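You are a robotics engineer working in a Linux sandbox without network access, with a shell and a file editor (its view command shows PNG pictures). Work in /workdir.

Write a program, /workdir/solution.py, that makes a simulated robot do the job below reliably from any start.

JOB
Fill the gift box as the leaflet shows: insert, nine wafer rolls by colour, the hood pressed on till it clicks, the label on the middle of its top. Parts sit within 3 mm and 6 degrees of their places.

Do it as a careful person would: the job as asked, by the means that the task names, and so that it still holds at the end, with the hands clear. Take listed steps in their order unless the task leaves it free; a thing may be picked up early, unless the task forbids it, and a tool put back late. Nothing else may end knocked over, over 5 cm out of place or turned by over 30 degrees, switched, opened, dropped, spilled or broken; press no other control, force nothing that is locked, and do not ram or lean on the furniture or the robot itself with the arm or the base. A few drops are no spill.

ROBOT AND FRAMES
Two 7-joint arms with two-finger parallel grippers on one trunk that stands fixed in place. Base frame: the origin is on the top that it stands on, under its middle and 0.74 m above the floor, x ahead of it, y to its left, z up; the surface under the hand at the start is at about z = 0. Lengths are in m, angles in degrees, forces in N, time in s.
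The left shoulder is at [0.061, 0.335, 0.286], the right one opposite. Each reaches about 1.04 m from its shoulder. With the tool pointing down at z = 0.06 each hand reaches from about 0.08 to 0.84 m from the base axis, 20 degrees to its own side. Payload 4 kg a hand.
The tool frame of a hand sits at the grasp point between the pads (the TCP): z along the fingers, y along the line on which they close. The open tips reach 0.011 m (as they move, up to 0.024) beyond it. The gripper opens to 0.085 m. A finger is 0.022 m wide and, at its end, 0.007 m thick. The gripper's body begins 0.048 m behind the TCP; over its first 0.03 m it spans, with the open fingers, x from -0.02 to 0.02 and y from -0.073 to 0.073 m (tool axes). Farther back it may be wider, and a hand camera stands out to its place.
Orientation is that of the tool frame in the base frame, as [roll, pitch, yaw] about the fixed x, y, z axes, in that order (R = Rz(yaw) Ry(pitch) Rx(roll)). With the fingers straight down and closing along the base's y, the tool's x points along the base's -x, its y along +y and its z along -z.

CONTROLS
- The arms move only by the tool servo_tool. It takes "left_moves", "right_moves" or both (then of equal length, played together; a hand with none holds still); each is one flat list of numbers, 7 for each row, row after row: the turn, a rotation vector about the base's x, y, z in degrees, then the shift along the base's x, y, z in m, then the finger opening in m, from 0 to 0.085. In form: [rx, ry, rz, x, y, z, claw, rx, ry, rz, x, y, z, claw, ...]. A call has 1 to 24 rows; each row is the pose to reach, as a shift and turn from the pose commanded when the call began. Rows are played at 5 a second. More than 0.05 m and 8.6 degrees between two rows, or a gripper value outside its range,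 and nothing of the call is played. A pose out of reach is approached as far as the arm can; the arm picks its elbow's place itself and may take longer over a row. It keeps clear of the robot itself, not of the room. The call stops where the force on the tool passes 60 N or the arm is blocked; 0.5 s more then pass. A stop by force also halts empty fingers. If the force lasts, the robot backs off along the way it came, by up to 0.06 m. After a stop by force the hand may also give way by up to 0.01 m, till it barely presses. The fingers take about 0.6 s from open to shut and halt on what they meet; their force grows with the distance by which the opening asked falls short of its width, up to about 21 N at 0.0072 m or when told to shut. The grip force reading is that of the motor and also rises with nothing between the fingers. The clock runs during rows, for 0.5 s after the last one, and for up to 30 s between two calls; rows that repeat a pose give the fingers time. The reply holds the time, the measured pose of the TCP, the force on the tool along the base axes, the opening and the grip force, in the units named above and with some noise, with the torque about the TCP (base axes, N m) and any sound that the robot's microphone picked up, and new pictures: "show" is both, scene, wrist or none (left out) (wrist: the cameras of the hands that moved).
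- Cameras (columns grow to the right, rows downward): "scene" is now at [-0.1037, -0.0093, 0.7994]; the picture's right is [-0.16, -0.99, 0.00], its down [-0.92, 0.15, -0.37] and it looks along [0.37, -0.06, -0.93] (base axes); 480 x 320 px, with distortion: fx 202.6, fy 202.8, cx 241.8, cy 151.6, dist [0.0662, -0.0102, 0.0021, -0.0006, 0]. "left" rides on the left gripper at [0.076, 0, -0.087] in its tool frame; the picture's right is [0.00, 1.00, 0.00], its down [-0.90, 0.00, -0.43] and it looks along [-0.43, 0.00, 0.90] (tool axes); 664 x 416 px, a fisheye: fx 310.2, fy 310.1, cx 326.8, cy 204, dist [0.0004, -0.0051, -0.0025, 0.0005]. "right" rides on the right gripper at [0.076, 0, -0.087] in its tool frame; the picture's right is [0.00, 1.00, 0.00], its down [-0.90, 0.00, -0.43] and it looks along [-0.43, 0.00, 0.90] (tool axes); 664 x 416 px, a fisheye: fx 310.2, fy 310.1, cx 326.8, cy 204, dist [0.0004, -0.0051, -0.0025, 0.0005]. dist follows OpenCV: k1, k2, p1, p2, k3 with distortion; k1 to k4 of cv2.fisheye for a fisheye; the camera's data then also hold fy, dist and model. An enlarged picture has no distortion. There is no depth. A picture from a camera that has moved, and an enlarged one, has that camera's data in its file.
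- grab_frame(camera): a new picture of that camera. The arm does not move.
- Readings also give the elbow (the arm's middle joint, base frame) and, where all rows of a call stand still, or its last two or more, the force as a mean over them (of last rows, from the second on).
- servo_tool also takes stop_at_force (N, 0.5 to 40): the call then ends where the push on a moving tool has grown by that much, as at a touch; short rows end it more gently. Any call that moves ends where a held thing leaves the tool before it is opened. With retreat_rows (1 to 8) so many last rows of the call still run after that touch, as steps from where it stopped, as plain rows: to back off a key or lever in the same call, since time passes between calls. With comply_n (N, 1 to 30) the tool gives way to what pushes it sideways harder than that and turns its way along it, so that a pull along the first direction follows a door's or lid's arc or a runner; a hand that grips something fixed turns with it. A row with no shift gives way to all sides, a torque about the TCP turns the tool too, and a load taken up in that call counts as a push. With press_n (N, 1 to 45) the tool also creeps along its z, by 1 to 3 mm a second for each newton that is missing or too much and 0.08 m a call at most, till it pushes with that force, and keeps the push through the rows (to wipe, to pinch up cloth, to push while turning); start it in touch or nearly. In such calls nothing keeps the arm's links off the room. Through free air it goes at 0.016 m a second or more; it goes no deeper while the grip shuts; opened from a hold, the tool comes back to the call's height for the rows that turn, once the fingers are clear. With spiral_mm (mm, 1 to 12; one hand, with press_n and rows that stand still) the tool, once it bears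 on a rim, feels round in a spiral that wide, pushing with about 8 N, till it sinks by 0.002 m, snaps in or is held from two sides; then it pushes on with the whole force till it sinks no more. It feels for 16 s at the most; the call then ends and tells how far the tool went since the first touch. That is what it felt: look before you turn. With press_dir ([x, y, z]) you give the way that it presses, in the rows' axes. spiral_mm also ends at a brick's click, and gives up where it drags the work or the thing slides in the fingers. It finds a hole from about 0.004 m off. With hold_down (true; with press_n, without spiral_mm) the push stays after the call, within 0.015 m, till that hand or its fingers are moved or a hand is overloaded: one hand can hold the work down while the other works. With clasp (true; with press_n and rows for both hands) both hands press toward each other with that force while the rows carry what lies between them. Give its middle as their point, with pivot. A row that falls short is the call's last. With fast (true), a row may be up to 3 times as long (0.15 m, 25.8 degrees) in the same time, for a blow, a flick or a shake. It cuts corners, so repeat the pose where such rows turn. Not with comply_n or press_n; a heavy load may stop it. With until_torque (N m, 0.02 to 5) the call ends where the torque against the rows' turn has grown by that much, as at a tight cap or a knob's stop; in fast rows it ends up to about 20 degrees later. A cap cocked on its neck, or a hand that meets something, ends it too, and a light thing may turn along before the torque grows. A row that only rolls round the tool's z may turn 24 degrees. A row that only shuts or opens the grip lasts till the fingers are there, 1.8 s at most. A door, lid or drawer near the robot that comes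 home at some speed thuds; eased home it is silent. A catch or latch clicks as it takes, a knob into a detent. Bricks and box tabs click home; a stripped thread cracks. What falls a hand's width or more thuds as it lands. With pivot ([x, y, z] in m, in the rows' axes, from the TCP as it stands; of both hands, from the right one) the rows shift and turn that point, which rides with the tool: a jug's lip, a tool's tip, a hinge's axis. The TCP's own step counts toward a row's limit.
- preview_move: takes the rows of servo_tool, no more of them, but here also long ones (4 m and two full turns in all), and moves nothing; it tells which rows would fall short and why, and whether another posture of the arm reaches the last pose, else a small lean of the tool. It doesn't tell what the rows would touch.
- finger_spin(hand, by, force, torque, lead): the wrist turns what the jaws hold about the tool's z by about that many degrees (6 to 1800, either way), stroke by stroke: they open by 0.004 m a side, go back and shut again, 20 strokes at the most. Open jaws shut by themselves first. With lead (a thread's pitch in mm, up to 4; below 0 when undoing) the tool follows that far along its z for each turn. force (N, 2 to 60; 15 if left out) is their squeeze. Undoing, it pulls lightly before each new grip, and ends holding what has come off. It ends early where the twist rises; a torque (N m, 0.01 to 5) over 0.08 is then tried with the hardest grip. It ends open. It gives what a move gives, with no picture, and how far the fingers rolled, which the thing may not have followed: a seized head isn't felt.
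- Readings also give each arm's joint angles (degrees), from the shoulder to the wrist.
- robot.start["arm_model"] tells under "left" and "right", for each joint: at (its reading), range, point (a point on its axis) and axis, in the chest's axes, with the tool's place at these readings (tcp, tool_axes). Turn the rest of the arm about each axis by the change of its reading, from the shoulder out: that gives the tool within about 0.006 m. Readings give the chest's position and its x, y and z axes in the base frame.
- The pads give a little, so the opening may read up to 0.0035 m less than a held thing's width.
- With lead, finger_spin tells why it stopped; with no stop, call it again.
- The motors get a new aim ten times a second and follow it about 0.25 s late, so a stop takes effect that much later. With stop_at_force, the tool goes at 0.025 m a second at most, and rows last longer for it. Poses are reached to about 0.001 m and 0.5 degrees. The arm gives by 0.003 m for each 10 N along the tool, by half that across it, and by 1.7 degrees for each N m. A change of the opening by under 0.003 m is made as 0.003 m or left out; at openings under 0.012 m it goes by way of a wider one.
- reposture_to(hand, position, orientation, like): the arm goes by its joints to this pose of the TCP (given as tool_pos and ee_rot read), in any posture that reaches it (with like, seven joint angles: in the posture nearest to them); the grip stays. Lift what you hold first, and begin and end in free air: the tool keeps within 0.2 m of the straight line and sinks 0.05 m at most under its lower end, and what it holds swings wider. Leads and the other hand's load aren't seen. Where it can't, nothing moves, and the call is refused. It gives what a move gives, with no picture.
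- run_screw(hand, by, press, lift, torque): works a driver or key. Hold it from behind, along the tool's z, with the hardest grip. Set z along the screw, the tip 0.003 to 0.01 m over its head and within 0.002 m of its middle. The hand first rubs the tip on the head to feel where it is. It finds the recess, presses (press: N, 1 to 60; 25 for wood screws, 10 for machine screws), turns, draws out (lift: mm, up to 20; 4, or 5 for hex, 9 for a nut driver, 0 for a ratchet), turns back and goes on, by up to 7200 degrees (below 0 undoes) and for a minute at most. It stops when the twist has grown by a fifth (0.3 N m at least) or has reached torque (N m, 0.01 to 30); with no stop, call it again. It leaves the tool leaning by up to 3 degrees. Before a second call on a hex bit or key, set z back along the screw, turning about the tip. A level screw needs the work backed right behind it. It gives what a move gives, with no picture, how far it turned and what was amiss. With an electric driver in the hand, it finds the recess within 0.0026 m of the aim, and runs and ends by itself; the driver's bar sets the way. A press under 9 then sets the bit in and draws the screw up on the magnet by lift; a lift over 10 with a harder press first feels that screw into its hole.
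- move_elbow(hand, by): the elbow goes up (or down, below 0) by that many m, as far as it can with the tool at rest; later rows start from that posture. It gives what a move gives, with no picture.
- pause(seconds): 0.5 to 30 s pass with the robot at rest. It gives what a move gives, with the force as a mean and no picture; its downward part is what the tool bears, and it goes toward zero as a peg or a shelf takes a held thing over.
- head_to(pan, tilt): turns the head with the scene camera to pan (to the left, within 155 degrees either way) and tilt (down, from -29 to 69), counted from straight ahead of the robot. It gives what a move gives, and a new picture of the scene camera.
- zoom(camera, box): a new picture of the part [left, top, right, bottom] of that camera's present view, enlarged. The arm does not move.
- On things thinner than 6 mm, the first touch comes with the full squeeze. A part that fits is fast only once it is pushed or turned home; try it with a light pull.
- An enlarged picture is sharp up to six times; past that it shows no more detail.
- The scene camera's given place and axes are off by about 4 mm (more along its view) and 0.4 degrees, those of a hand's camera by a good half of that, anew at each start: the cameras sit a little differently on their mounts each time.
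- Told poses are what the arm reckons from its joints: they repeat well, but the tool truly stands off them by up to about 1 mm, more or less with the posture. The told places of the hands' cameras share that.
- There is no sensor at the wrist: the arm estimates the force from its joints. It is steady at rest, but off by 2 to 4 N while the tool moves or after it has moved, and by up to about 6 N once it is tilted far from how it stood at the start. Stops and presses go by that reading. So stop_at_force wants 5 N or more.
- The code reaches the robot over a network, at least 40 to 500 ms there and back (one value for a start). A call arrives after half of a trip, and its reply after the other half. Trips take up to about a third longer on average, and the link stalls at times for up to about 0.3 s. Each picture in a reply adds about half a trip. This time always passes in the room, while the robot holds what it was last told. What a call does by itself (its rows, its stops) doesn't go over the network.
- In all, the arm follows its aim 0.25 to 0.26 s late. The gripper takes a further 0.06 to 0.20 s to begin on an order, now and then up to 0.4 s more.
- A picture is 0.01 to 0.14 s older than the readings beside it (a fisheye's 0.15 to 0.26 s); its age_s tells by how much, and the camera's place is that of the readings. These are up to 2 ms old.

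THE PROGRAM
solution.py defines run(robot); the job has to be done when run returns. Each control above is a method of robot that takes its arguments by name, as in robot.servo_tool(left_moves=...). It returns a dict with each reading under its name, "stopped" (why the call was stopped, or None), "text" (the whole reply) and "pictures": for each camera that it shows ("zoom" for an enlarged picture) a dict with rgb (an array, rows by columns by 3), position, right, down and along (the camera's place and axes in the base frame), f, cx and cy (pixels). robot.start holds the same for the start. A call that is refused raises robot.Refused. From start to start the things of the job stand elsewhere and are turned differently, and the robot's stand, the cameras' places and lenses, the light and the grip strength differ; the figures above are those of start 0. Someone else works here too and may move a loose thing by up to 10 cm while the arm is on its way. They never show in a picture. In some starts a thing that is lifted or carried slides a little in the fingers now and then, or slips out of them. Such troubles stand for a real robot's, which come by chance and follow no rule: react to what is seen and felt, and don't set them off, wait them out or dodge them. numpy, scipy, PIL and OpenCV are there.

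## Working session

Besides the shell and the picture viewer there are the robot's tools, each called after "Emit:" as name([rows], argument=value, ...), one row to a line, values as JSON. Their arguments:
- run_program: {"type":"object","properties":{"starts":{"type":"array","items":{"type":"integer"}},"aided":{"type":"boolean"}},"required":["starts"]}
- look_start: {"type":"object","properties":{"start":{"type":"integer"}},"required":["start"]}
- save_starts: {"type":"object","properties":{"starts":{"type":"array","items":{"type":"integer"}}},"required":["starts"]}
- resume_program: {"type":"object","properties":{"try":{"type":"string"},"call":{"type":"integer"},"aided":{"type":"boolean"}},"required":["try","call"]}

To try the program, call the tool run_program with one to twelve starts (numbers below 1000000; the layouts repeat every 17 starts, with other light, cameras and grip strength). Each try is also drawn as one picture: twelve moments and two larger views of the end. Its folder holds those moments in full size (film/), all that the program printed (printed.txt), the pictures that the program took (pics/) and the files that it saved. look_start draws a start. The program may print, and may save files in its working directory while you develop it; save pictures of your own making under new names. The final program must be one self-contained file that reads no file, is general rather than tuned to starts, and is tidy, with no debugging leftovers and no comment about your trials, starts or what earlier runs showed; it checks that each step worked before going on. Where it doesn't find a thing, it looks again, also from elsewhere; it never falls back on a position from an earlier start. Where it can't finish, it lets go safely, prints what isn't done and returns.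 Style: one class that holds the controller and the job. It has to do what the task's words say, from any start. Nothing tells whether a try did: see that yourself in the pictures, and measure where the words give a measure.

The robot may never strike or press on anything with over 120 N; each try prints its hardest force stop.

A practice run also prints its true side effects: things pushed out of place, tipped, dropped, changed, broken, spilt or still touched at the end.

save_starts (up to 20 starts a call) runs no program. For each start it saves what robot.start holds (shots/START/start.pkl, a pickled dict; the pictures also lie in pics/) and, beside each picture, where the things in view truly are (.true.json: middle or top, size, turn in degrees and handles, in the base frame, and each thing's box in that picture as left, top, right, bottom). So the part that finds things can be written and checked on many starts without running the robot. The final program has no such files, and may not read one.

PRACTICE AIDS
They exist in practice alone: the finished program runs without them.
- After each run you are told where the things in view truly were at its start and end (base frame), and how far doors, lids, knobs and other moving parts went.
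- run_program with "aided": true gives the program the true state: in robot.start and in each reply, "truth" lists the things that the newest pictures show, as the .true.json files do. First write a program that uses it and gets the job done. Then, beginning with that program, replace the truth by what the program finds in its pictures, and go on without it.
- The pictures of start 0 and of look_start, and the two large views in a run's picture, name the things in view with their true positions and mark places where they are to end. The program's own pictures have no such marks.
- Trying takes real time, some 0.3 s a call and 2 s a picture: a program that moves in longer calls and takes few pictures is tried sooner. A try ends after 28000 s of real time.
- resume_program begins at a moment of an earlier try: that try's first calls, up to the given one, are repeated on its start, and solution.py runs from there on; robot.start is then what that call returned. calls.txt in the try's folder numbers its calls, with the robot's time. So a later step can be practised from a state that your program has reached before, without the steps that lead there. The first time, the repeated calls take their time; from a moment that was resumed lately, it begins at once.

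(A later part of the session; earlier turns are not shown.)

```bash
cd /workdir && sed -n 1,400p dev/parts/d_job.py
```

```text
    # ------------------------------------------------------------------ knowing where things are

    def corners(self, name, pose, margin=0.0):
        length, width, height = SIZE[name]
        return carry(pose, list(product((-length / 2 - margin, length / 2 + margin), (-width / 2 - margin, width / 2 + margin),
                                        (0, 0.02 if name == 'hood' else height))))

    def balls(self, name):
        """Balls that cover a thing that can be carried, in its own frame. A roll's origin is its top."""
        if name in FILLING:
            return chain((0, 0, -0.002), (0, 0, 0.008 - ROLL_LENGTH), 0.0088, 14)
        if name == 'label':
            return np.c_[arc((0, 0, 0), LABEL_RADIUS - 0.003, 0, 330, 12)[0], np.full(12, 0.003)]
        if name == 'block':
            feet = [(x, y, 0.012, 0.012) for x, y in product((-0.026, 0, 0.026), (-0.021, 0, 0.021))]
            return np.r_[feet, moved(frame(LABEL_ON_BLOCK), self.balls('label'))]
        length, width, height = SIZE[name]
        radius = min(width, height) / 2
        return np.concatenate([chain((radius / 2 - length / 2, y, z), (length / 2 - radius / 2, y, z), radius, 12)
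                               for y in {radius - width / 2, width / 2 - radius} for z in {radius, height - radius}])

    def hole(self, index):
        """The pose of a hole's mouth."""
        return self.at['insert'] @ frame((*HOLES[index], SIZE['insert'][2]))

    def note(self, name, pose):
        """Note where a thing is; what has been put together moves as one."""
        joined = ['base'] + [part for part in SEAT if part in self.done]
        if name in joined and name in self.at:
            change = pose @ inv(self.at[name])
            self.at.update({part: change @ self.at[part] for part in joined})
        self.at[name] = pose

    def survey(self):
        """Find the things with the head camera, the arms out of its way."""
        for hand in HANDS:
            self.park(hand)
        wanted = {'base': range(0, 180, 3), 'insert': range(0, 360, 3), 'hood': range(0, 180, 2),
                  'rack': range(-135, -45, 3), 'block': range(0, 360, 6)}
        for name, hidden in (('base', 'insert' in self.done), ('hood', 'hood' in self.done), ('block', self.peeled)):
            if hidden:
                del wanted[name]
        for pan, tilt in ((0, 60), (15, 66), (-15, 54)):
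            self.lens['scene'] = self.call('head_to', pan=pan, tilt=tilt)['pictures']['scene']
            shots = [self.look('scene', np.array(list(product((0.08, 0.56), (y - 0.24, y + 0.24), (0,)))))
                     for y in (0, -0.34, 0.34)]
            for name, yaws in list(wanted.items()):
                if name == 'hood' and 'base' not in self.at:
                    continue
                middle = frame((0.31, 0, SEAT[name] if name in self.done else 0))
                pose = self.search(shots, name, middle, (0.23, 0.5), yaws)[0]
                close = self.look('scene', self.corners(name, pose, 0.04))
                pose, score = self.search([close], name, pose, 0.01, range(-4, 5))
                if score > self.sure(name):
                    self.note(name, pose)
                    del wanted[name]
                    if name == 'rack':
                        self.stock = self.rack_colours([close], pose)
            if 'leaflet' not in self.at:
                shot = self.look('scene', np.array(list(product((0.35, 0.8), (-0.45, 0.45), (0,)))))
                self.at['leaflet'] = self.search([shot], 'leaflet', frame((0.62, 0, 0)), (0.2, 0.3), range(-123, -56, 3))[0]
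            if not wanted:
                return
        missing = [name for name in wanted if name not in self.at]
        if missing:
            raise RuntimeError('not found: ' + ', '.join(missing))

    def sure(self, name):
        """The least score at which a thing counts as found; a few rolls make the insert harder to tell."""
        return SURE[name] * (0.6 if name == 'insert' and 0 < len(self.filled) < len(HOLES) else 1)

    def fit_insert(self, shot, pose, slack):
        """Fit the insert's outline where the rolls in it leave it in view."""
        view = SimpleNamespace(**{**vars(shot), 'hidden': shot.hidden.copy()})
        for index in self.filled:
            shaft = chain((*HOLES[index], 0.042), (*HOLES[index], 0.086), 0.0105, 9)
            self.hide(view, moved(pose, shaft))
        return self.fit([view], 'insert', pose, slack)

    def measure(self, hand, name, shot=None, wide=True):
        """Measure a standing thing from where the hand is, seeking it all around if it has been moved."""
        guess = self.at[name]
        level = frame(guess[:3, 3], yaw_of(guess))
        for reach, turn in ((0.03, 12), (0.13, 180 if name in ('insert', 'block') else 90))[:1 + wide]:
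            if shot is None or reach > 0.1:
                shot = self.look(hand, self.corners(name, guess, reach - 0.005))
            pose, score = self.search([shot], name, level, reach, range(-turn, turn + 1, 2 if name == 'hood' else 3))
            if score < 0.8 * self.sure(name):
                continue
            share, slack = 1, (0.005, 0.005, 0, 0, 0, 3)
            if name == 'rack':
                self.stock = self.rack_colours([shot], pose)
            elif name == 'insert':
                pose, share = self.fit_insert(shot, pose, slack)
            elif hand in self.calibrated:
                pose, share = self.fit([shot], name, pose, slack)
            if share > 0.45:
                return self.note(name, pose)
        raise RuntimeError(f'the {name} is not where it was')

    def measure_box(self, hand, shot):
        """Measure the box in a picture. Returns whether it was still about where it was thought to be."""
        before = self.at['base']
        if 'insert' not in self.done:
            self.measure(hand, 'base', shot)
        else:
            level = frame((*self.at['insert'][:2, 3], SEAT['insert']), yaw_of(self.at['insert']))
            pose, share = self.fit_insert(shot, level, (0.003, 0.003, 0.0003, 0, 0, 1.5))
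            if share > 0.6:
                self.note('insert', pose)
            else:
                self.measure(hand, 'insert', shot)
        distance, angle = apart(before, self.at['base'])
        return distance < 0.012 and angle < 8

    def view_from_above(self, hand, name, height=0.15, twists=(0, 60, -60, 120, -120)):
        """Bring the hand's camera over a thing; twists are the wrist's angles to choose from."""
        self.park(OTHER[hand])
        place = self.at[name][:3, 3] * (1, 1, 0)
        heading = np.degrees(np.arctan2(*(place - self.arm[hand].shoulder)[1::-1]))
        views = [frame(place + (0, 0, z), heading + 180 + turn) @ DOWN
                 for z in (height, height + 0.07) for turn in twists]
        costs = [self.effort(hand, view, OPEN, rise=0) + rank for rank, view in enumerate(views)]
        self.go(hand, views[int(np.argmin(costs))], OPEN)

    def calibrate(self, hand):
        """Fit the camera's true place on the hand from three views of the base."""
        shots, places = [], []
        for turn, height in ((0, 0.2), (120, 0.14), (-120, 0.14)):
            self.view_from_above(hand, 'base', height, (turn, turn + 20, turn - 20))
            shots.append(self.look(hand, self.corners('base', self.at['base'], 0.03)))
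            self.measure(hand, 'base', shots[-1])
            places.append(self.at['base'])
        if max(apart(places[0], place)[0] for place in places) > 0.015:
            raise RuntimeError('the base was moved meanwhile')
        self.at['base'], share = self.fit(shots, 'base', places[0], (0.005, 0.005, 0, 0, 0, 3), 0.007, True)
        if share < 0.7:
            raise RuntimeError(f'the {hand} camera could not be calibrated')
        self.calibrated.add(hand)

    # ------------------------------------------------------------------ holding things

    def take(self, hand, name, pose):
        """Note the pose of a thing that the hand holds, and where it was first taken."""
        home = self.held[hand].home if self.held[hand] else pose
        self.homes.setdefault(name, home)
        self.held[hand] = SimpleNamespace(name=name, inside=inv(self.tool(hand)) @ pose, home=home)
        self.load[hand] = moved(self.held[hand].inside, self.balls(name))

    def holds(self, hand):
        """The name of the thing that is still between the fingers, or None. The label is too thin to be felt."""
        held = self.held[hand]
        if held and (held.name == 'label' or self.reading[hand + '_finger_gap'] > self.claw[hand] + 0.0005):
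            return held.name
        return None

    def held_pose(self, hand):
        return self.tool(hand) @ self.held[hand].inside

    def tool_for(self, hand, pose):
        """The tool's pose that brings the held thing to this pose."""
        return pose @ inv(self.held[hand].inside)

    def seize(self, hand, name, pose, claw):
        """Close the fingers on a thing at this pose."""
        self.grip(hand, claw)
        if self.reading[hand + '_finger_gap'] < claw + 0.0005:
            raise RuntimeError(f'the fingers closed on nothing ({name})')
        self.take(hand, name, pose)

    def pick(self, hand, name, hold, width, squeeze):
        """Grip a standing thing by this hold. Returns False, and leaves it, if it is found to have been moved."""
        claw, planned = width + 0.014, self.at[name]
        self.park(OTHER[hand])
        self.go(hand, self.aloft(hand, planned @ hold, OPEN), OPEN)
        self.measure(hand, name)
        if name == 'insert' and apart(planned, self.at['hood'])[0] < 0.2:
            with suppress(RuntimeError):
                self.measure(hand, 'hood', wide=False)
        if apart(planned, self.at[name])[0] > 0.02 or self.effort(hand, self.at[name] @ hold, claw, (name,)) > 400:
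            return False
        planned = self.at[name]
        self.glide(hand, raised(planned @ hold, 0.045), claw=min(claw + 0.008, OPEN), step=0.02)
        self.measure(hand, name)
        if apart(planned, self.at[name])[0] > 0.004:
            return False
        self.glide(hand, raised(self.at[name] @ hold, 0.04), claw=claw)
        if self.move(hand, self.at[name] @ hold, step=0.005, stop_at_force=10):
            raise RuntimeError(f'the fingers met something on the way to the {name}')
        self.seize(hand, name, self.at[name], width - squeeze)
        del self.at[name]
        return True

    def release(self, hand, claw):
        self.grip(hand, claw)
        self.held[hand], self.load[hand] = None, np.zeros((0, 4))

    def free_spot(self, hand):
        """A pose on the table, near where the held part came from, with room for the fingers around it."""
        held, best = self.held[hand], (np.inf, None)
        things = [box for name, box in self.obstacles().items() if name != 'table']
        for radius in (0, 0.02, 0.04, 0.06, 0.09):
            for offset in arc((0, 0, 0), radius, 0, 330, 12 if radius else 1)[0]:
                spot = frame(held.home[:3, 3] * (1, 1, 0) + offset, yaw_of(held.home))
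                gaps = np.array([clearance(moved(spot, self.balls(held.name)), *box) for box in things])
                cost = 400 * radius + 2000 * (ramp(gaps, 0.05, 0) ** 2).sum()
                if cost < best[0]:
                    cost += self.effort(hand, self.tool_for(hand, spot), self.claw[hand], ('table',))
                    best = min(best, (cost, spot), key=lambda choice: choice[0])
        return held.home if best[1] is None else best[1]

    def put_down(self, hand):
        """Set the held thing down safely: a part on the table, a roll or the label where it came from."""
        held = self.held[hand]
        spot = self.free_spot(hand) if held.name in SEAT else held.home
        self.go(hand, self.aloft(hand, self.tool_for(hand, spot), self.claw[hand]))
        self.move(hand, self.tool_for(hand, raised(spot, 0.0015)), step=0.005, stop_at_force=7)
        if held.name in SEAT:
            self.at[held.name] = spot
        self.release(hand, self.claw[hand] + 0.015)
        self.rise(hand)

    # ------------------------------------------------------------------ insert and hood

    def hold_on(self, name, yaw, lean, offset):
        """The tool's pose, in the part's own frame, that holds the insert or hood across its width."""
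        _, width, height = SIZE[name]
        depth = {'insert': 0.0115, 'hood': 0.028}[name] - 0.011 * abs(np.sin(np.radians(lean)))
        return self.pinch(frame((offset, 0, height - depth)), yaw, lean, width)

    def seat(self, name, turn):
        return self.at['base'] @ frame((0, 0, SEAT[name]), turn)

    def plan_part(self, name):
        """Choose the hand, its hold and the way round in which the part goes onto the base; None if none does."""
        claw, best = SIZE[name][1] + 0.014, (400, None)
        touch = (name, 'base', 'filling', 'insert') if name == 'hood' else (name, 'base')
        offsets = (0, 0.012, -0.012, 0.025, -0.025, 0.04, -0.04, 0.055, -0.055)
        for hand in HANDS:
            rival = self.parked(OTHER[hand])
            for offset, lean, yaw in product(offsets, (0, 8, -8, 15, -15, 22, 30, 38), (0, 180)):
                cost = abs(lean) + 600 * abs(offset)
                if cost < best[0]:
                    hold = self.hold_on(name, yaw, lean, offset)
                    cost += self.effort(hand, self.at[name] @ hold, claw, (name,), rival)
                    for turn in (0, 180) if cost < best[0] else ():
                        total = cost + self.effort(hand, self.seat(name, turn) @ hold, claw, touch, rival)
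                        if total < best[0]:
                            best = (total, (hand, hold, turn))
        return best[1]

    def fetch_part(self, name):
        """Pick up the insert or hood. Returns the hand, and the way round in which the part is to go."""
        for _ in range(5):
            plan = self.plan_part(name)
            if plan is None and name == 'insert':
                self.put_down(self.fetch_part('hood')[0])
                plan = self.plan_part(name)
            if plan is None:
                raise RuntimeError(f'no hand can take the {name}')
            hand, hold, turn = plan
            if self.pick(hand, name, hold, SIZE[name][1], SQUEEZE):
                self.glide(hand, raised(self.tool(hand), 0.02), step=0.008, rest=0)
                return hand, turn
        raise RuntimeError(f'the {name} does not stay in its place')

    def see_part(self, hand):
        """Measure the held part and the box in one picture. Returns whether the box has stayed."""
        name, pose = self.held[hand].name, self.held_pose(hand)
        shot = self.look(hand, np.r_[self.corners(name, pose, 0.005), self.corners('base', self.at['base'], 0.01)])
        pose, share = self.fit([shot], name, pose, (0.004, 0.002, 0.003, 0.5, 3, 1))
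        if share < 0.45:
            raise RuntimeError(f'the {name} is not in the hand as it should be')
        self.take(hand, name, pose)
        if name == 'insert':
            self.hide_solid(shot, self.corners(name, pose, 0.002))
        return self.measure_box(hand, shot)

    def aim_part(self, hand, turn):
        """Hold the part beside the box, where both are seen."""
        name, claw = self.held[hand].name, self.claw[hand]
        for _ in range(3):
            views = [self.aloft(hand, self.tool_for(hand, self.seat(name, turn) @ frame((0, side, 0))), claw)
                     for side in np.multiply((1, -1), 0.1 if name == 'insert' else 0.13)]
            self.go(hand, min(views, key=lambda view: self.effort(hand, view, claw, rise=0)))
            if self.see_part(hand):
                return self.glide(hand, self.aloft(hand, self.tool_for(hand, self.seat(name, turn)), claw), step=0.02)
        raise RuntimeError('the box does not stay in its place')

    def lower_part(self, hand, turn, start, end):
        """Lower the held part gently between these heights over its seat. Returns whether it met nothing."""
        seated = self.tool_for(hand, self.seat(self.held[hand].name, turn))
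        self.glide(hand, raised(seated, start), step=0.015)
        self.move(hand, raised(seated, end), step=0.0015, stop_at_force=7)
        return self.tool(hand)[2, 3] < seated[2, 3] + end + 0.003

    def place_insert(self):
        hand, turn = self.fetch_part('insert')
        for _ in range(3):
            self.aim_part(hand, turn)
            if self.lower_part(hand, turn, 0.021, 0.0008):
                break
        else:
            raise RuntimeError('the insert does not go into the base')
        self.release(hand, SIZE['insert'][1] + 0.012)
        self.glide(hand, raised(self.tool(hand), 0.09), step=0.02)
        self.grip(hand, OPEN)
        shot = self.look(hand, self.corners('base', self.at['base'], 0.02))
        pose, share = self.fit_insert(shot, self.seat('insert', turn), (0.003, 0.003, 0.003, 2, 2, 2))
        self.hide_solid(shot, self.corners('insert', pose, 0.0007))
        self.at['base'] = self.fit([shot], 'base', self.at['base'], (0.002, 0.002, 0, 0, 0, 1), 0.002)[0]
        distance, angle = apart(pose, self.seat('insert', turn))
        if share < 0.65 or distance > 0.003 or angle > 3:
            raise RuntimeError('the insert does not sit in the base')
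        self.at['insert'] = frame((*pose[:2, 3], SEAT['insert']), yaw_of(pose))

    def place_hood(self):
        hand, turn = self.fetch_part('hood')
        self.clicked = False
        for _ in range(3):
            self.aim_part(hand, turn)
            self.glide(hand, self.tool_for(hand, raised(self.seat('hood', turn), 0.032)), step=0.01)
            if self.see_part(hand) and self.lower_part(hand, turn, 0.015, 0.002):
                break
        else:
            raise RuntimeError('the hood does not go over the base')
        self.release(hand, SIZE['hood'][1] + 0.014)
        self.at['hood'] = self.seat('hood', turn)

    def hood_top(self, heading=0):
        return self.at['hood'] @ frame((0, 0, SIZE['hood'][2]), heading)

    def hover(self):
        """Bring a shut hand over the hood's middle and measure the box. Returns the hand and its hold there."""
        for _ in range(3):
            top, choices = self.hood_top(), []
            for hand, lean, yaw in product(HANDS, (0, 8, -8, 15, -15), range(0, 360, 45)):
                hold = self.pinch(np.eye(4), yaw, lean, 0)
                distance, angle = apart(top @ hold, self.tool(hand))
                effort = self.effort(hand, top @ hold, 0, ('hood', 'filling'), self.parked(OTHER[hand]), 0.07)
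                choices.append((effort + abs(lean) + 50 * distance + 0.03 * angle, hand, hold))
            _, hand, hold = min(choices, key=lambda choice: choice[0])
            self.park(OTHER[hand])
            self.go(hand, raised(top @ hold, 0.07), 0)
            shot = self.look(hand, self.corners('base', self.at['base'], 0.01))
            if 'label' in self.done:
                self.hide_solid(shot, carry(top, self.balls('label')[:, :3] * 1.4))
            if self.measure_box(hand, shot):
                return hand, hold
        raise RuntimeError('the box does not stay in its place')

    def press_hood(self):
        hand, hold = self.hover()
        spot = self.hood_top() @ hold
        self.glide(hand, raised(spot, 0.018), step=0.01)
        self.move(hand, spot, step=0.002, stop_at_force=5)
        if self.tool(hand)[2, 3] > spot[2, 3] + 0.005:
            raise RuntimeError('the hood stands too high')
        for force in (20, 28, 36, 45):
            if self.press(hand, spot, force) > -0.002 and self.clicked:
                return
        raise RuntimeError('the hood did not click')

    # ------------------------------------------------------------------ rolls

    def plan_roll(self, colour):
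        """Choose a roll of this colour, a hole for it, the hand, and the hand's poses on the roll."""
        best = (500, None)
        slot = next((slot for slot, kind in enumerate(self.stock) if kind == colour), None)
        if slot is None:
            raise RuntimeError(f'no {colour} roll is left in the rack')
        top = frame(carry(self.at['rack'], (*SLOTS[slot], ROLL_TOP)))
        holes = [index for index in FILLING[colour] if index not in self.filled]
        for hand, lean in product(('right', 'left'), (0, 8, -8, 14, 20, 25, 30)):
            cost = abs(lean) + 60 * (hand == 'left')
            if cost > best[0]:
                continue
            rival = self.parked(OTHER[hand])
            hold = self.pinch(frame((0.005 * np.tan(np.radians(lean)), 0, -0.014 + 0.0001 * abs(lean))), 0, lean, 0)
            picks = [(self.effort(hand, top @ frame(yaw=yaw) @ hold, 0.03, ('stock',), rival), yaw) for yaw in range(0, 360, 15)]
            for index, turn in product(holes, (90, -90)):
                inward = turn * HOLES[index][1] > 0
                goal = self.hole(index) @ frame((0, 0, 0.058), turn)
                total = cost + self.effort(hand, goal @ hold, 0.02, ('filling',), rival) + inward * (6 + abs(lean))
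                if total < best[0]:
                    wrist = self.posture(hand, goal @ hold, 0.02, ('filling',), rival)[1][6]
                    for effort, yaw in picks:
                        if total + effort < best[0]:
                            swing = min(abs(q[6] - wrist) for q in self.inverse(hand, top @ frame(yaw=yaw) @ hold))
                            if total + effort + 0.02 * swing < best[0]:
                                best = (total + effort + 0.02 * swing, (hand, slot, yaw, hold, index, turn))
        if best[1] is None:
            raise RuntimeError(f'no hand can bring a {colour} roll to its hole')
        return best[1]

    def see_roll_top(self, hand, colour, place, reach):
        """The pose of the top of a standing roll near a place."""
        shot = self.look(hand, place + np.array(list(product((-0.03, 0.03), (-0.03, 0.03), (0,)))))
        top, score = self.search([shot], colour, frame(place), reach, [0])
```

```bash
cd /workdir && sed -n 400,746p dev/parts/d_job.py
```

```text
        top, score = self.search([shot], colour, frame(place), reach, [0])
        top, share = self.fit([shot], 'roll top', top, (0.003, 0.003, 0, 0, 0, 0), 0.0015)
        if score < 0.35 or share < 0.35:
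            raise RuntimeError(f'the {colour} roll does not stand where it should')
        return top

    def place_roll(self, colour):
        hand, slot, yaw, hold, index, turn = self.plan_roll(colour)
        self.park(OTHER[hand])
        top = frame(carry(self.at['rack'], (*SLOTS[slot], ROLL_TOP)), yaw)
        self.go(hand, raised(top @ hold, 0.04), 0.03)
        top = self.see_roll_top(hand, colour, top[:3, 3], 0.014) @ frame(yaw=yaw)
        self.glide(hand, raised(top @ hold, 0.025), top @ hold, step=0.01)
        self.seize(hand, colour, top, 0.012)
        self.stock[slot] = None
        self.glide(hand, raised(self.tool(hand), 0.035), step=0.01, rest=0)
        self.sink_roll(hand, index, turn)
        self.release(hand, 0.021)
        self.filled.add(index)
        self.glide(hand, raised(self.tool(hand), 0.045), step=0.015)
        self.see_roll_top(hand, colour, raised(self.hole(index), ROLL_SHOWS)[:3, 3], 0.005)

    def see_roll(self, hand, index):
        """Measure the held roll and the box in one picture. Returns whether the box has stayed."""
        colour, pose = self.held[hand].name, self.held_pose(hand)
        shot = self.look(hand, np.r_[carry(self.hole(index), list(product((-0.05, 0.05), (-0.03, 0.03), (0,)))),
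                                     carry(pose, list(product((-0.012, 0.012), (0,), (0.005,))))])
        pose, share = self.fit([shot], colour, pose, (0.0005, 0.001, 0.002, 1, 3, 0), 0.003)
        if share < 0.4:
            raise RuntimeError('the roll is not in the hand as it should be')
        self.take(hand, colour, pose)
        self.hide(shot, moved(pose, self.balls(colour)))
        return self.measure_box(hand, shot)

    def sink_roll(self, hand, index, turn):
        """Bring the held roll into its hole.

        A picture tells well on which line of sight the roll's foot lies but not how far along it, so the
        foot passes the hole's mouth along that line.
        """
        def foot_at(height, slant=False):
            upright = self.tool_for(hand, self.hole(index) @ frame((0, 0, ROLL_LENGTH), turn))
            sight = self.hole(index)[:3, 3] - (upright @ self.mount[hand] @ self.trim[hand])[:3, 3]
            return shifted(upright, height * sight / sight[2]) if slant else raised(upright, height)

        for _ in range(4):
            self.go(hand, self.aloft(hand, foot_at(0), self.claw[hand]))
            if not self.see_roll(hand, index):
                continue
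            self.glide(hand, foot_at(0.075), foot_at(0.015), step=0.02)
            if not self.see_roll(hand, index):
                continue
            self.glide(hand, foot_at(0.005, True), step=0.006)
            if not (self.move(hand, foot_at(-0.002, True), foot_at(-0.005), step=0.0015, stop_at_force=6)
                    or self.move(hand, foot_at(ROLL_SHOWS - ROLL_LENGTH + 0.004), step=0.003, stop_at_force=6)):
                return
        raise RuntimeError('the roll does not go into its hole')

    def place_rolls(self, colour):
        self.view_from_above('right', 'rack', 0.19)
        self.measure('right', 'rack')
        while set(FILLING[colour]) - self.filled:
            self.place_roll(colour)

    # ------------------------------------------------------------------ label

    def label_hold(self, flip):
        """The tool's pose that pinches the label's edge, in the label's frame, whose x runs along the fingers."""
        return self.pinch(frame((-0.011, 0, 0), pitch=-90), flip, 0, 0)

    def label_bent(self, block):
        """The pose of the label on this block, with its overhang bent up to the angle at which it is laid."""
        fold = frame((-LABEL_FOLD, 0, 0.0005), pitch=LABEL_TILT)
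        return block @ frame(LABEL_ON_BLOCK, 90) @ fold @ frame((LABEL_FOLD, 0, 0))

    def drawn_back(self, pose, by):
        """The tool's pose moved level, against the way that the fingers point."""
        way = pose[:3, 2] * (1, 1, 0)
        return shifted(pose, -by * way / norm(way))

    def label_goal(self, heading, tilt):
        """The held label's pose, with x along the fingers, from which it is laid.

        Its far edge rests a little beyond its place, since pinning that edge bends the label and draws it back.
        """
        return self.hood_top(heading) @ frame((-0.0039, 0, 0.0112), pitch=tilt) @ frame((LABEL_FOLD, 0, 0))

    def plan_laying(self, hand, inside):
        """Choose the heading and tilt at which the hand lays the label, and the other hand's pose that pins it."""
        presser, touch, options, best = OTHER[hand], ('hood', 'filling'), [], (400, None)
        for heading, tilt in product(range(0, 360, 15), (LABEL_TILT, LABEL_TILT + 10)):
            pose = self.label_goal(heading, tilt) @ inv(inside)
            cost = max(self.effort(hand, self.drawn_back(pose, by), 0.006, touch, self.parked(presser), 0.05)
                       for by in (0, 0.04))
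            askew = abs(heading % 180 - 90)
            options.append((cost + 2 * (tilt - LABEL_TILT) + 0.2 * askew + 12 * (askew > 0), heading, tilt, pose))
        for cost, heading, tilt, pose in sorted(options, key=lambda option: option[0]):
            if cost < best[0]:
                rival = self.arm_balls(hand, self.posture(hand, pose, 0.006, touch, self.parked(presser))[1], 0.006)
                for lean, yaw in product((0, 8, -8, 16, -16), range(0, 360, 30)):
                    total = cost + abs(lean) + 0.04 * abs(yaw - 180)
                    if total < best[0]:
                        pin = self.pinch(frame((0.02, 0, 0)), yaw, lean, 0)
                        total += self.effort(presser, self.hood_top(heading) @ pin, 0, touch, rival)
                        best = min(best, (total, (heading, tilt, pin)), key=lambda choice: choice[0])
        return best

    def slide_way(self, start, end):
        """Poses that slide a held block just above the table from start to end, and turn it at the end."""
        return [raised(pose, 0.004) for pose in (start, frame(end[:3, 3], yaw_of(start)), end)]

    def slide_cost(self, hand, hold, spot):
        """The cost of the tightest place on the block's way to a spot."""
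        way = self.slide_way(self.at['block'], spot)
        things = [box for name, box in self.obstacles().items() if name not in ('table', 'block')]
        poses = [blend(a, b, share) for a, b in zip(way, way[1:]) for share in (0.2, 0.4, 0.6, 0.8, 1)]
        room = [min(clearance(moved(pose, self.balls('block')), *box) for box in things) for pose in way[:1] + poses]
        if min(room) < min(0.003, room[0] - 0.0002):
            return np.inf
        rival = self.parked(OTHER[hand])
        costs, joints = zip(*[self.posture(hand, pose @ hold, SIZE['block'][0], ('block',), rival) for pose in poses])
        return max(costs) if max(costs) < 400 and abs(np.diff(joints, axis=0)).max() < 60 else np.inf

    def peeling_cost(self, hand, flip, spot, rival):
        """The cost of pinching the label beside the other arm, and how far to draw it back before lifting it."""
        bent = self.label_bent(spot)
        grasp, label = bent @ self.label_hold(flip), moved(bent, self.balls('label'))
        for back in (0.07, 0.095, 0.12):
            shift = self.drawn_back(grasp, back) @ inv(grasp)
            swept = np.concatenate([moved(raised(shift, up), label) for up in np.arange(0.02, 0.13, 0.02)])
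            if between(swept, rival) > 0.01:
                way = [raised(self.drawn_back(grasp, by), up) for by, up in product((0, back), (0, 0.02))]
                way += [self.aloft(hand, way[2], 0.016), grasp @ frame(yaw=18), grasp @ frame(yaw=-18)]
                return max(self.posture(hand, pose, 0.016, ('block',), rival)[0] for pose in way), back
        return np.inf, None

    def plan_peeling(self):
        """Choose the hand that holds the block, its hold, the spot where it offers the label, and the pinch."""
        home, width, best = self.at['block'], SIZE['block'][0], (400, None)
        spots = sorted(((300 * np.hypot(x, y) + 0.15 * abs(turn), frame(home[:3, 3] + (x, y, 0), yaw_of(home) + turn))
                        for x, y, turn in product((0, -0.03, -0.06), np.arange(-5, 6) * 0.03, range(-120, 121, 20))),
                       key=lambda spot: spot[0])
        for holder in HANDS:
            hand, holds = OTHER[holder], []
            for yaw, lean, back in product((-90, 90), (0, 10, -10, 20, -20), (-0.014, -0.004, 0.006)):
                hold = self.pinch(frame((0, back, 0.02)), yaw, lean, width)
                effort = self.effort(holder, home @ hold, OPEN, ('block',), self.parked(hand))
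                holds.append((abs(lean) + 600 * (back + 0.014) + effort, hold))
            holds.sort(key=lambda hold: hold[0])
            for flip in (90, -90):
                laying = self.plan_laying(hand, inv(self.label_hold(flip)))[0]
                for moving, spot in spots:
                    cost, grasp = laying + moving, self.label_bent(spot) @ self.label_hold(flip)
                    if cost + holds[0][0] > best[0] or cost + holds[0][0] + self.effort(
                            hand, grasp, 0.016, ('block',), self.parked(holder), 0.08) > best[0]:
                        continue
                    for holding, hold in holds[:12]:
                        effort, joints = self.posture(holder, spot @ hold, width, ('block',), self.parked(hand))
                        if cost + holding + effort < best[0]:
                            peeling, back = self.peeling_cost(hand, flip, spot, self.arm_balls(holder, joints, width))
                            if cost + holding + effort + peeling < best[0]:
                                total = cost + holding + peeling + self.slide_cost(holder, hold, spot)
                                best = min(best, (total, (holder, hold, spot, flip, back)), key=lambda choice: choice[0])
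        if best[1] is None:
            raise RuntimeError('the hands find no way to peel the label off')
        return best[1]

    def slide_block(self, hand, way):
        """Slide the held block along a way, and set it on the table."""
        self.glide(hand, *[self.tool_for(hand, pose) for pose in way + [raised(way[-1], -0.004)]], step=0.012)

    def return_block(self, hand):
        """Slide the held block back to where it first stood, and leave it."""
        home, now = self.homes['block'], self.held_pose(hand)
        self.park(OTHER[hand])
        self.slide_block(hand, self.slide_way(home, frame(now[:3, 3] * (1, 1, 0), yaw_of(now)))[::-1])
        self.at['block'] = home
        self.release(hand, OPEN)
        self.rise(hand)

    def peel(self, hand, grasp):
        """Rock the pinched label till it comes off its liner, which a straight pull does not achieve.

        While it sticks, each tilt pries the fingers apart. It is kept lifted, so that it can't stick again.
        """
        for angle, side in product((6, 8, 11, 14, 17, 20, 24, 30), (1, -1, 1, -1)):
            rocked = raised(grasp, 0.0022 + 0.00015 * angle) @ frame(yaw=side * angle)
            if self.move(hand, rocked, rest=3):
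                break
            self.aim[hand] = rocked[:3, 3]
            if self.reading[hand + '_finger_gap'] < 0.0009:
                return self.glide(hand, raised(rocked, 0.004), raised(grasp, 0.016), step=0.004)
        raise RuntimeError('the label does not come off')

    def fetch_label(self):
        """Peel the label off while the other hand holds its block. Returns the hand that has the label."""
        holder = min(HANDS, key=lambda hand: apart(self.tool(hand), self.at['block'])[0])
        self.view_from_above(holder, 'block')
        self.measure(holder, 'block')
        for _ in range(5):
            holder, hold, spot, flip, back = self.plan_peeling()
            if self.pick(holder, 'block', hold, SIZE['block'][0], 0.008):
                break
        else:
            raise RuntimeError('the block does not stay in its place')
        hand, pinch = OTHER[holder], self.label_hold(flip)
        self.slide_block(holder, self.slide_way(self.held_pose(holder), spot))
        self.go(hand, self.aloft(hand, self.drawn_back(self.label_bent(spot) @ pinch, back), 0.016), 0.016)
        label = self.find_label(hand, spot @ frame(LABEL_ON_BLOCK), 0.012)[0]
        grasp = self.label_bent(label @ inv(frame(LABEL_ON_BLOCK))) @ pinch
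        self.glide(hand, self.drawn_back(grasp, back), self.drawn_back(grasp, 0.03), step=0.015)
        try:
            if self.move(hand, grasp, step=0.005, stop_at_force=10):
                raise RuntimeError('the fingers met something on the way to the label')
            self.grip(hand, 0)
            self.peel(hand, grasp)
        except RuntimeError:
            self.move(hand, self.tool(hand), claw=0.012, rest=4)
            self.move(hand, self.drawn_back(grasp, back), step=0.005)
            raise
        self.take(hand, 'label', self.tool(hand) @ inv(pinch))
        self.held[hand].home, self.peeled = self.label_bent(self.homes['block']), True
        self.glide(hand, raised(self.drawn_back(grasp, back), 0.02), step=0.01, rest=0)
        self.return_block(holder)
        return hand

    def find_label(self, hand, guess, reach, around=np.zeros((0, 3))):
        """Measure the label near a pose, in a picture that also takes in these points around it."""
        other = OTHER[hand]
        shot = self.look(hand, np.r_[around, carry(guess, self.balls('label')[:, :3] * 2)])
        self.hide(shot, moved(self.tool(other), self.hand_balls(self.claw[other]) + (0, 0, 0, 0.003)))
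        pose, score = self.search([shot], 'label', guess, reach, [0])
        pose, share = self.fit([shot], 'label', pose, (0.002, 0.002, 0.001, 0, 0, 0), 0.0025)
        if score < 0.15 or score + share < 0.85:
            raise RuntimeError('the label is not where it should be')
        return pose, shot

    def see_label(self, presser, guess, reach):
        """Measure the label near a pose, and the box, in one picture of the pressing hand."""
        pose, shot = self.find_label(presser, guess, reach, self.corners('base', self.at['base'], 0.01))
        self.hide_solid(shot, carry(pose, self.balls('label')[:, :3] * 1.25))
        return pose, self.measure_box(presser, shot)

    def place_label(self):
        """Lay the label on the hood: its glue holds it to the lower finger, so the other hand pins it down."""
        hand = next((hand for hand in HANDS if self.holds(hand) == 'label'), None) or self.fetch_label()
        presser = OTHER[hand]
        for _ in range(3):
            self.park(presser)
            plan = self.plan_laying(hand, self.held[hand].inside)[1]
            if plan is None:
                raise RuntimeError('the hands cannot meet over the hood')
            heading, tilt, pin = plan
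            self.go(hand, self.aloft(hand, self.tool_for(hand, self.label_goal(heading, tilt)), 0))
            self.go(presser, raised(self.hood_top(heading) @ pin, 0.12), 0)
            label, stayed = self.see_label(presser, self.held_pose(hand), 0.015)
            if stayed:
                break
        else:
            raise RuntimeError('the box does not stay in its place')
        # The two arms' readings differ a little, so the label is steered by what the pressing hand sees.
        for height in (0.004 + 0.0005 * (tilt - LABEL_TILT), 0):
            way = raised(self.label_goal(heading, tilt), height)[:3, 3] - label[:3, 3]
            self.glide(hand, shifted(self.tool(hand), way), step=0.008)
            label = shifted(label, way)
            if height:
                self.glide(presser, raised(self.hood_top(heading) @ pin, 0.06), step=0.02)
                label = self.see_label(presser, label, 0.005)[0]
        self.glide(presser, raised(self.hood_top(heading) @ pin, 0.008), step=0.01)
        self.move(presser, rest=9, press_n=10, hold_down=True, press_dir=[0, 0, -1])
        self.move(hand, raised(self.tool(hand), 0.003), claw=0.007, rest=3)
        self.move(hand, self.drawn_back(self.tool(hand), 0.014), step=0.002, rest=0)
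        self.move(hand, raised(self.drawn_back(self.tool(hand), 0.026), 0.004), step=0.005, rest=0)
        self.move(presser, raised(self.tool(presser), 0.035), step=0.005)
        self.glide(presser, raised(self.hood_top(heading) @ pin, 0.06), step=0.02)
        self.grip(hand, 0)
        self.see_label(presser, self.hood_top(heading), 0.012)
        self.release(hand, 0.007)

    def press_label(self):
        """Press the label down all over, and see that it lies on the middle of the hood."""
        hand, hold = self.hover()
        for spot in ((0, 0, 0), *arc((0, 0, 0), 0.014, 0, 270, 4)[0]):
            self.press(hand, self.hood_top() @ frame(spot) @ hold, 10)
        self.glide(hand, raised(self.hood_top() @ hold, 0.07), step=0.02)
        off = apart(self.see_label(hand, self.hood_top(), 0.012)[0], self.hood_top())[0]
        if off > 0.003:
            print(f'The label lies {off * 1000:.1f} mm off the middle of the hood.')

    # ------------------------------------------------------------------ the job

    def unfold(self):
        """Lift both hands and bring the elbows up."""
        for hand in HANDS:
            pose = self.tool(hand)
            out = pose[:2, 3] - self.arm[hand].shoulder[:2]
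            pose[:3, 3] = *(pose[:2, 3] - out * max(0, 1 - 0.4 / norm(out))), 0.38
            self.move(hand, raised(self.tool(hand), max(0, 0.33 - self.tool(hand)[2, 3])), pose, rest=0)
            if abs(self.joints(hand)[2]) > 20:
                self.call('move_elbow', hand=hand, by=0.25)

    def let_go(self, keep=None):
        """Put down what the hands still hold, but for the thing to keep, and lift them clear."""
        for hand in sorted(HANDS, key=lambda hand: self.holds(hand) == 'block'):
            if self.holds(hand) == 'block':
                self.return_block(hand)
            elif self.holds(hand) not in (None, keep):
                self.put_down(hand)
            elif not self.holds(hand) and (self.held[hand] or self.claw[hand] < 0.02):
                self.release(hand, min(self.claw[hand] + 0.012, OPEN))
            self.rise(hand)

    def attempt(self, step, *arguments):
        """Do a step, beginning anew with a look around each time it goes wrong. Returns whether it is done."""
        for tries in range(4):
            try:
                if tries or not self.at:
                    self.let_go(keep='label')
                    self.survey()
                step(*arguments)
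                return True
            except (RuntimeError, self.robot.Refused) as trouble:
                print(f'Trouble: {trouble}.')
        return False

    def run(self):
        steps = {'left camera': (self.calibrate, 'left'), 'right camera': (self.calibrate, 'right'),
                 'insert': (self.place_insert,),
                 **{colour + ' rolls': (self.place_rolls, colour) for colour in FILLING},
                 'hood': (self.place_hood,), 'pressing the hood': (self.press_hood,),
                 'label': (self.place_label,), 'pressing the label': (self.press_label,)}
        self.unfold()
        for name, step in steps.items():
            if not self.attempt(*step):
                break
            self.done.append(name)
        with suppress(RuntimeError, self.robot.Refused):
            self.let_go()
        for hand in HANDS:
            with suppress(RuntimeError, self.robot.Refused):
                self.park(hand)
        undone = [name for name in steps if name not in self.done]
        print('Not done: ' + ', '.join(undone) if undone else 'The gift box is filled, shut and labelled.')


def run(robot):
    GiftBox(robot).run()
```

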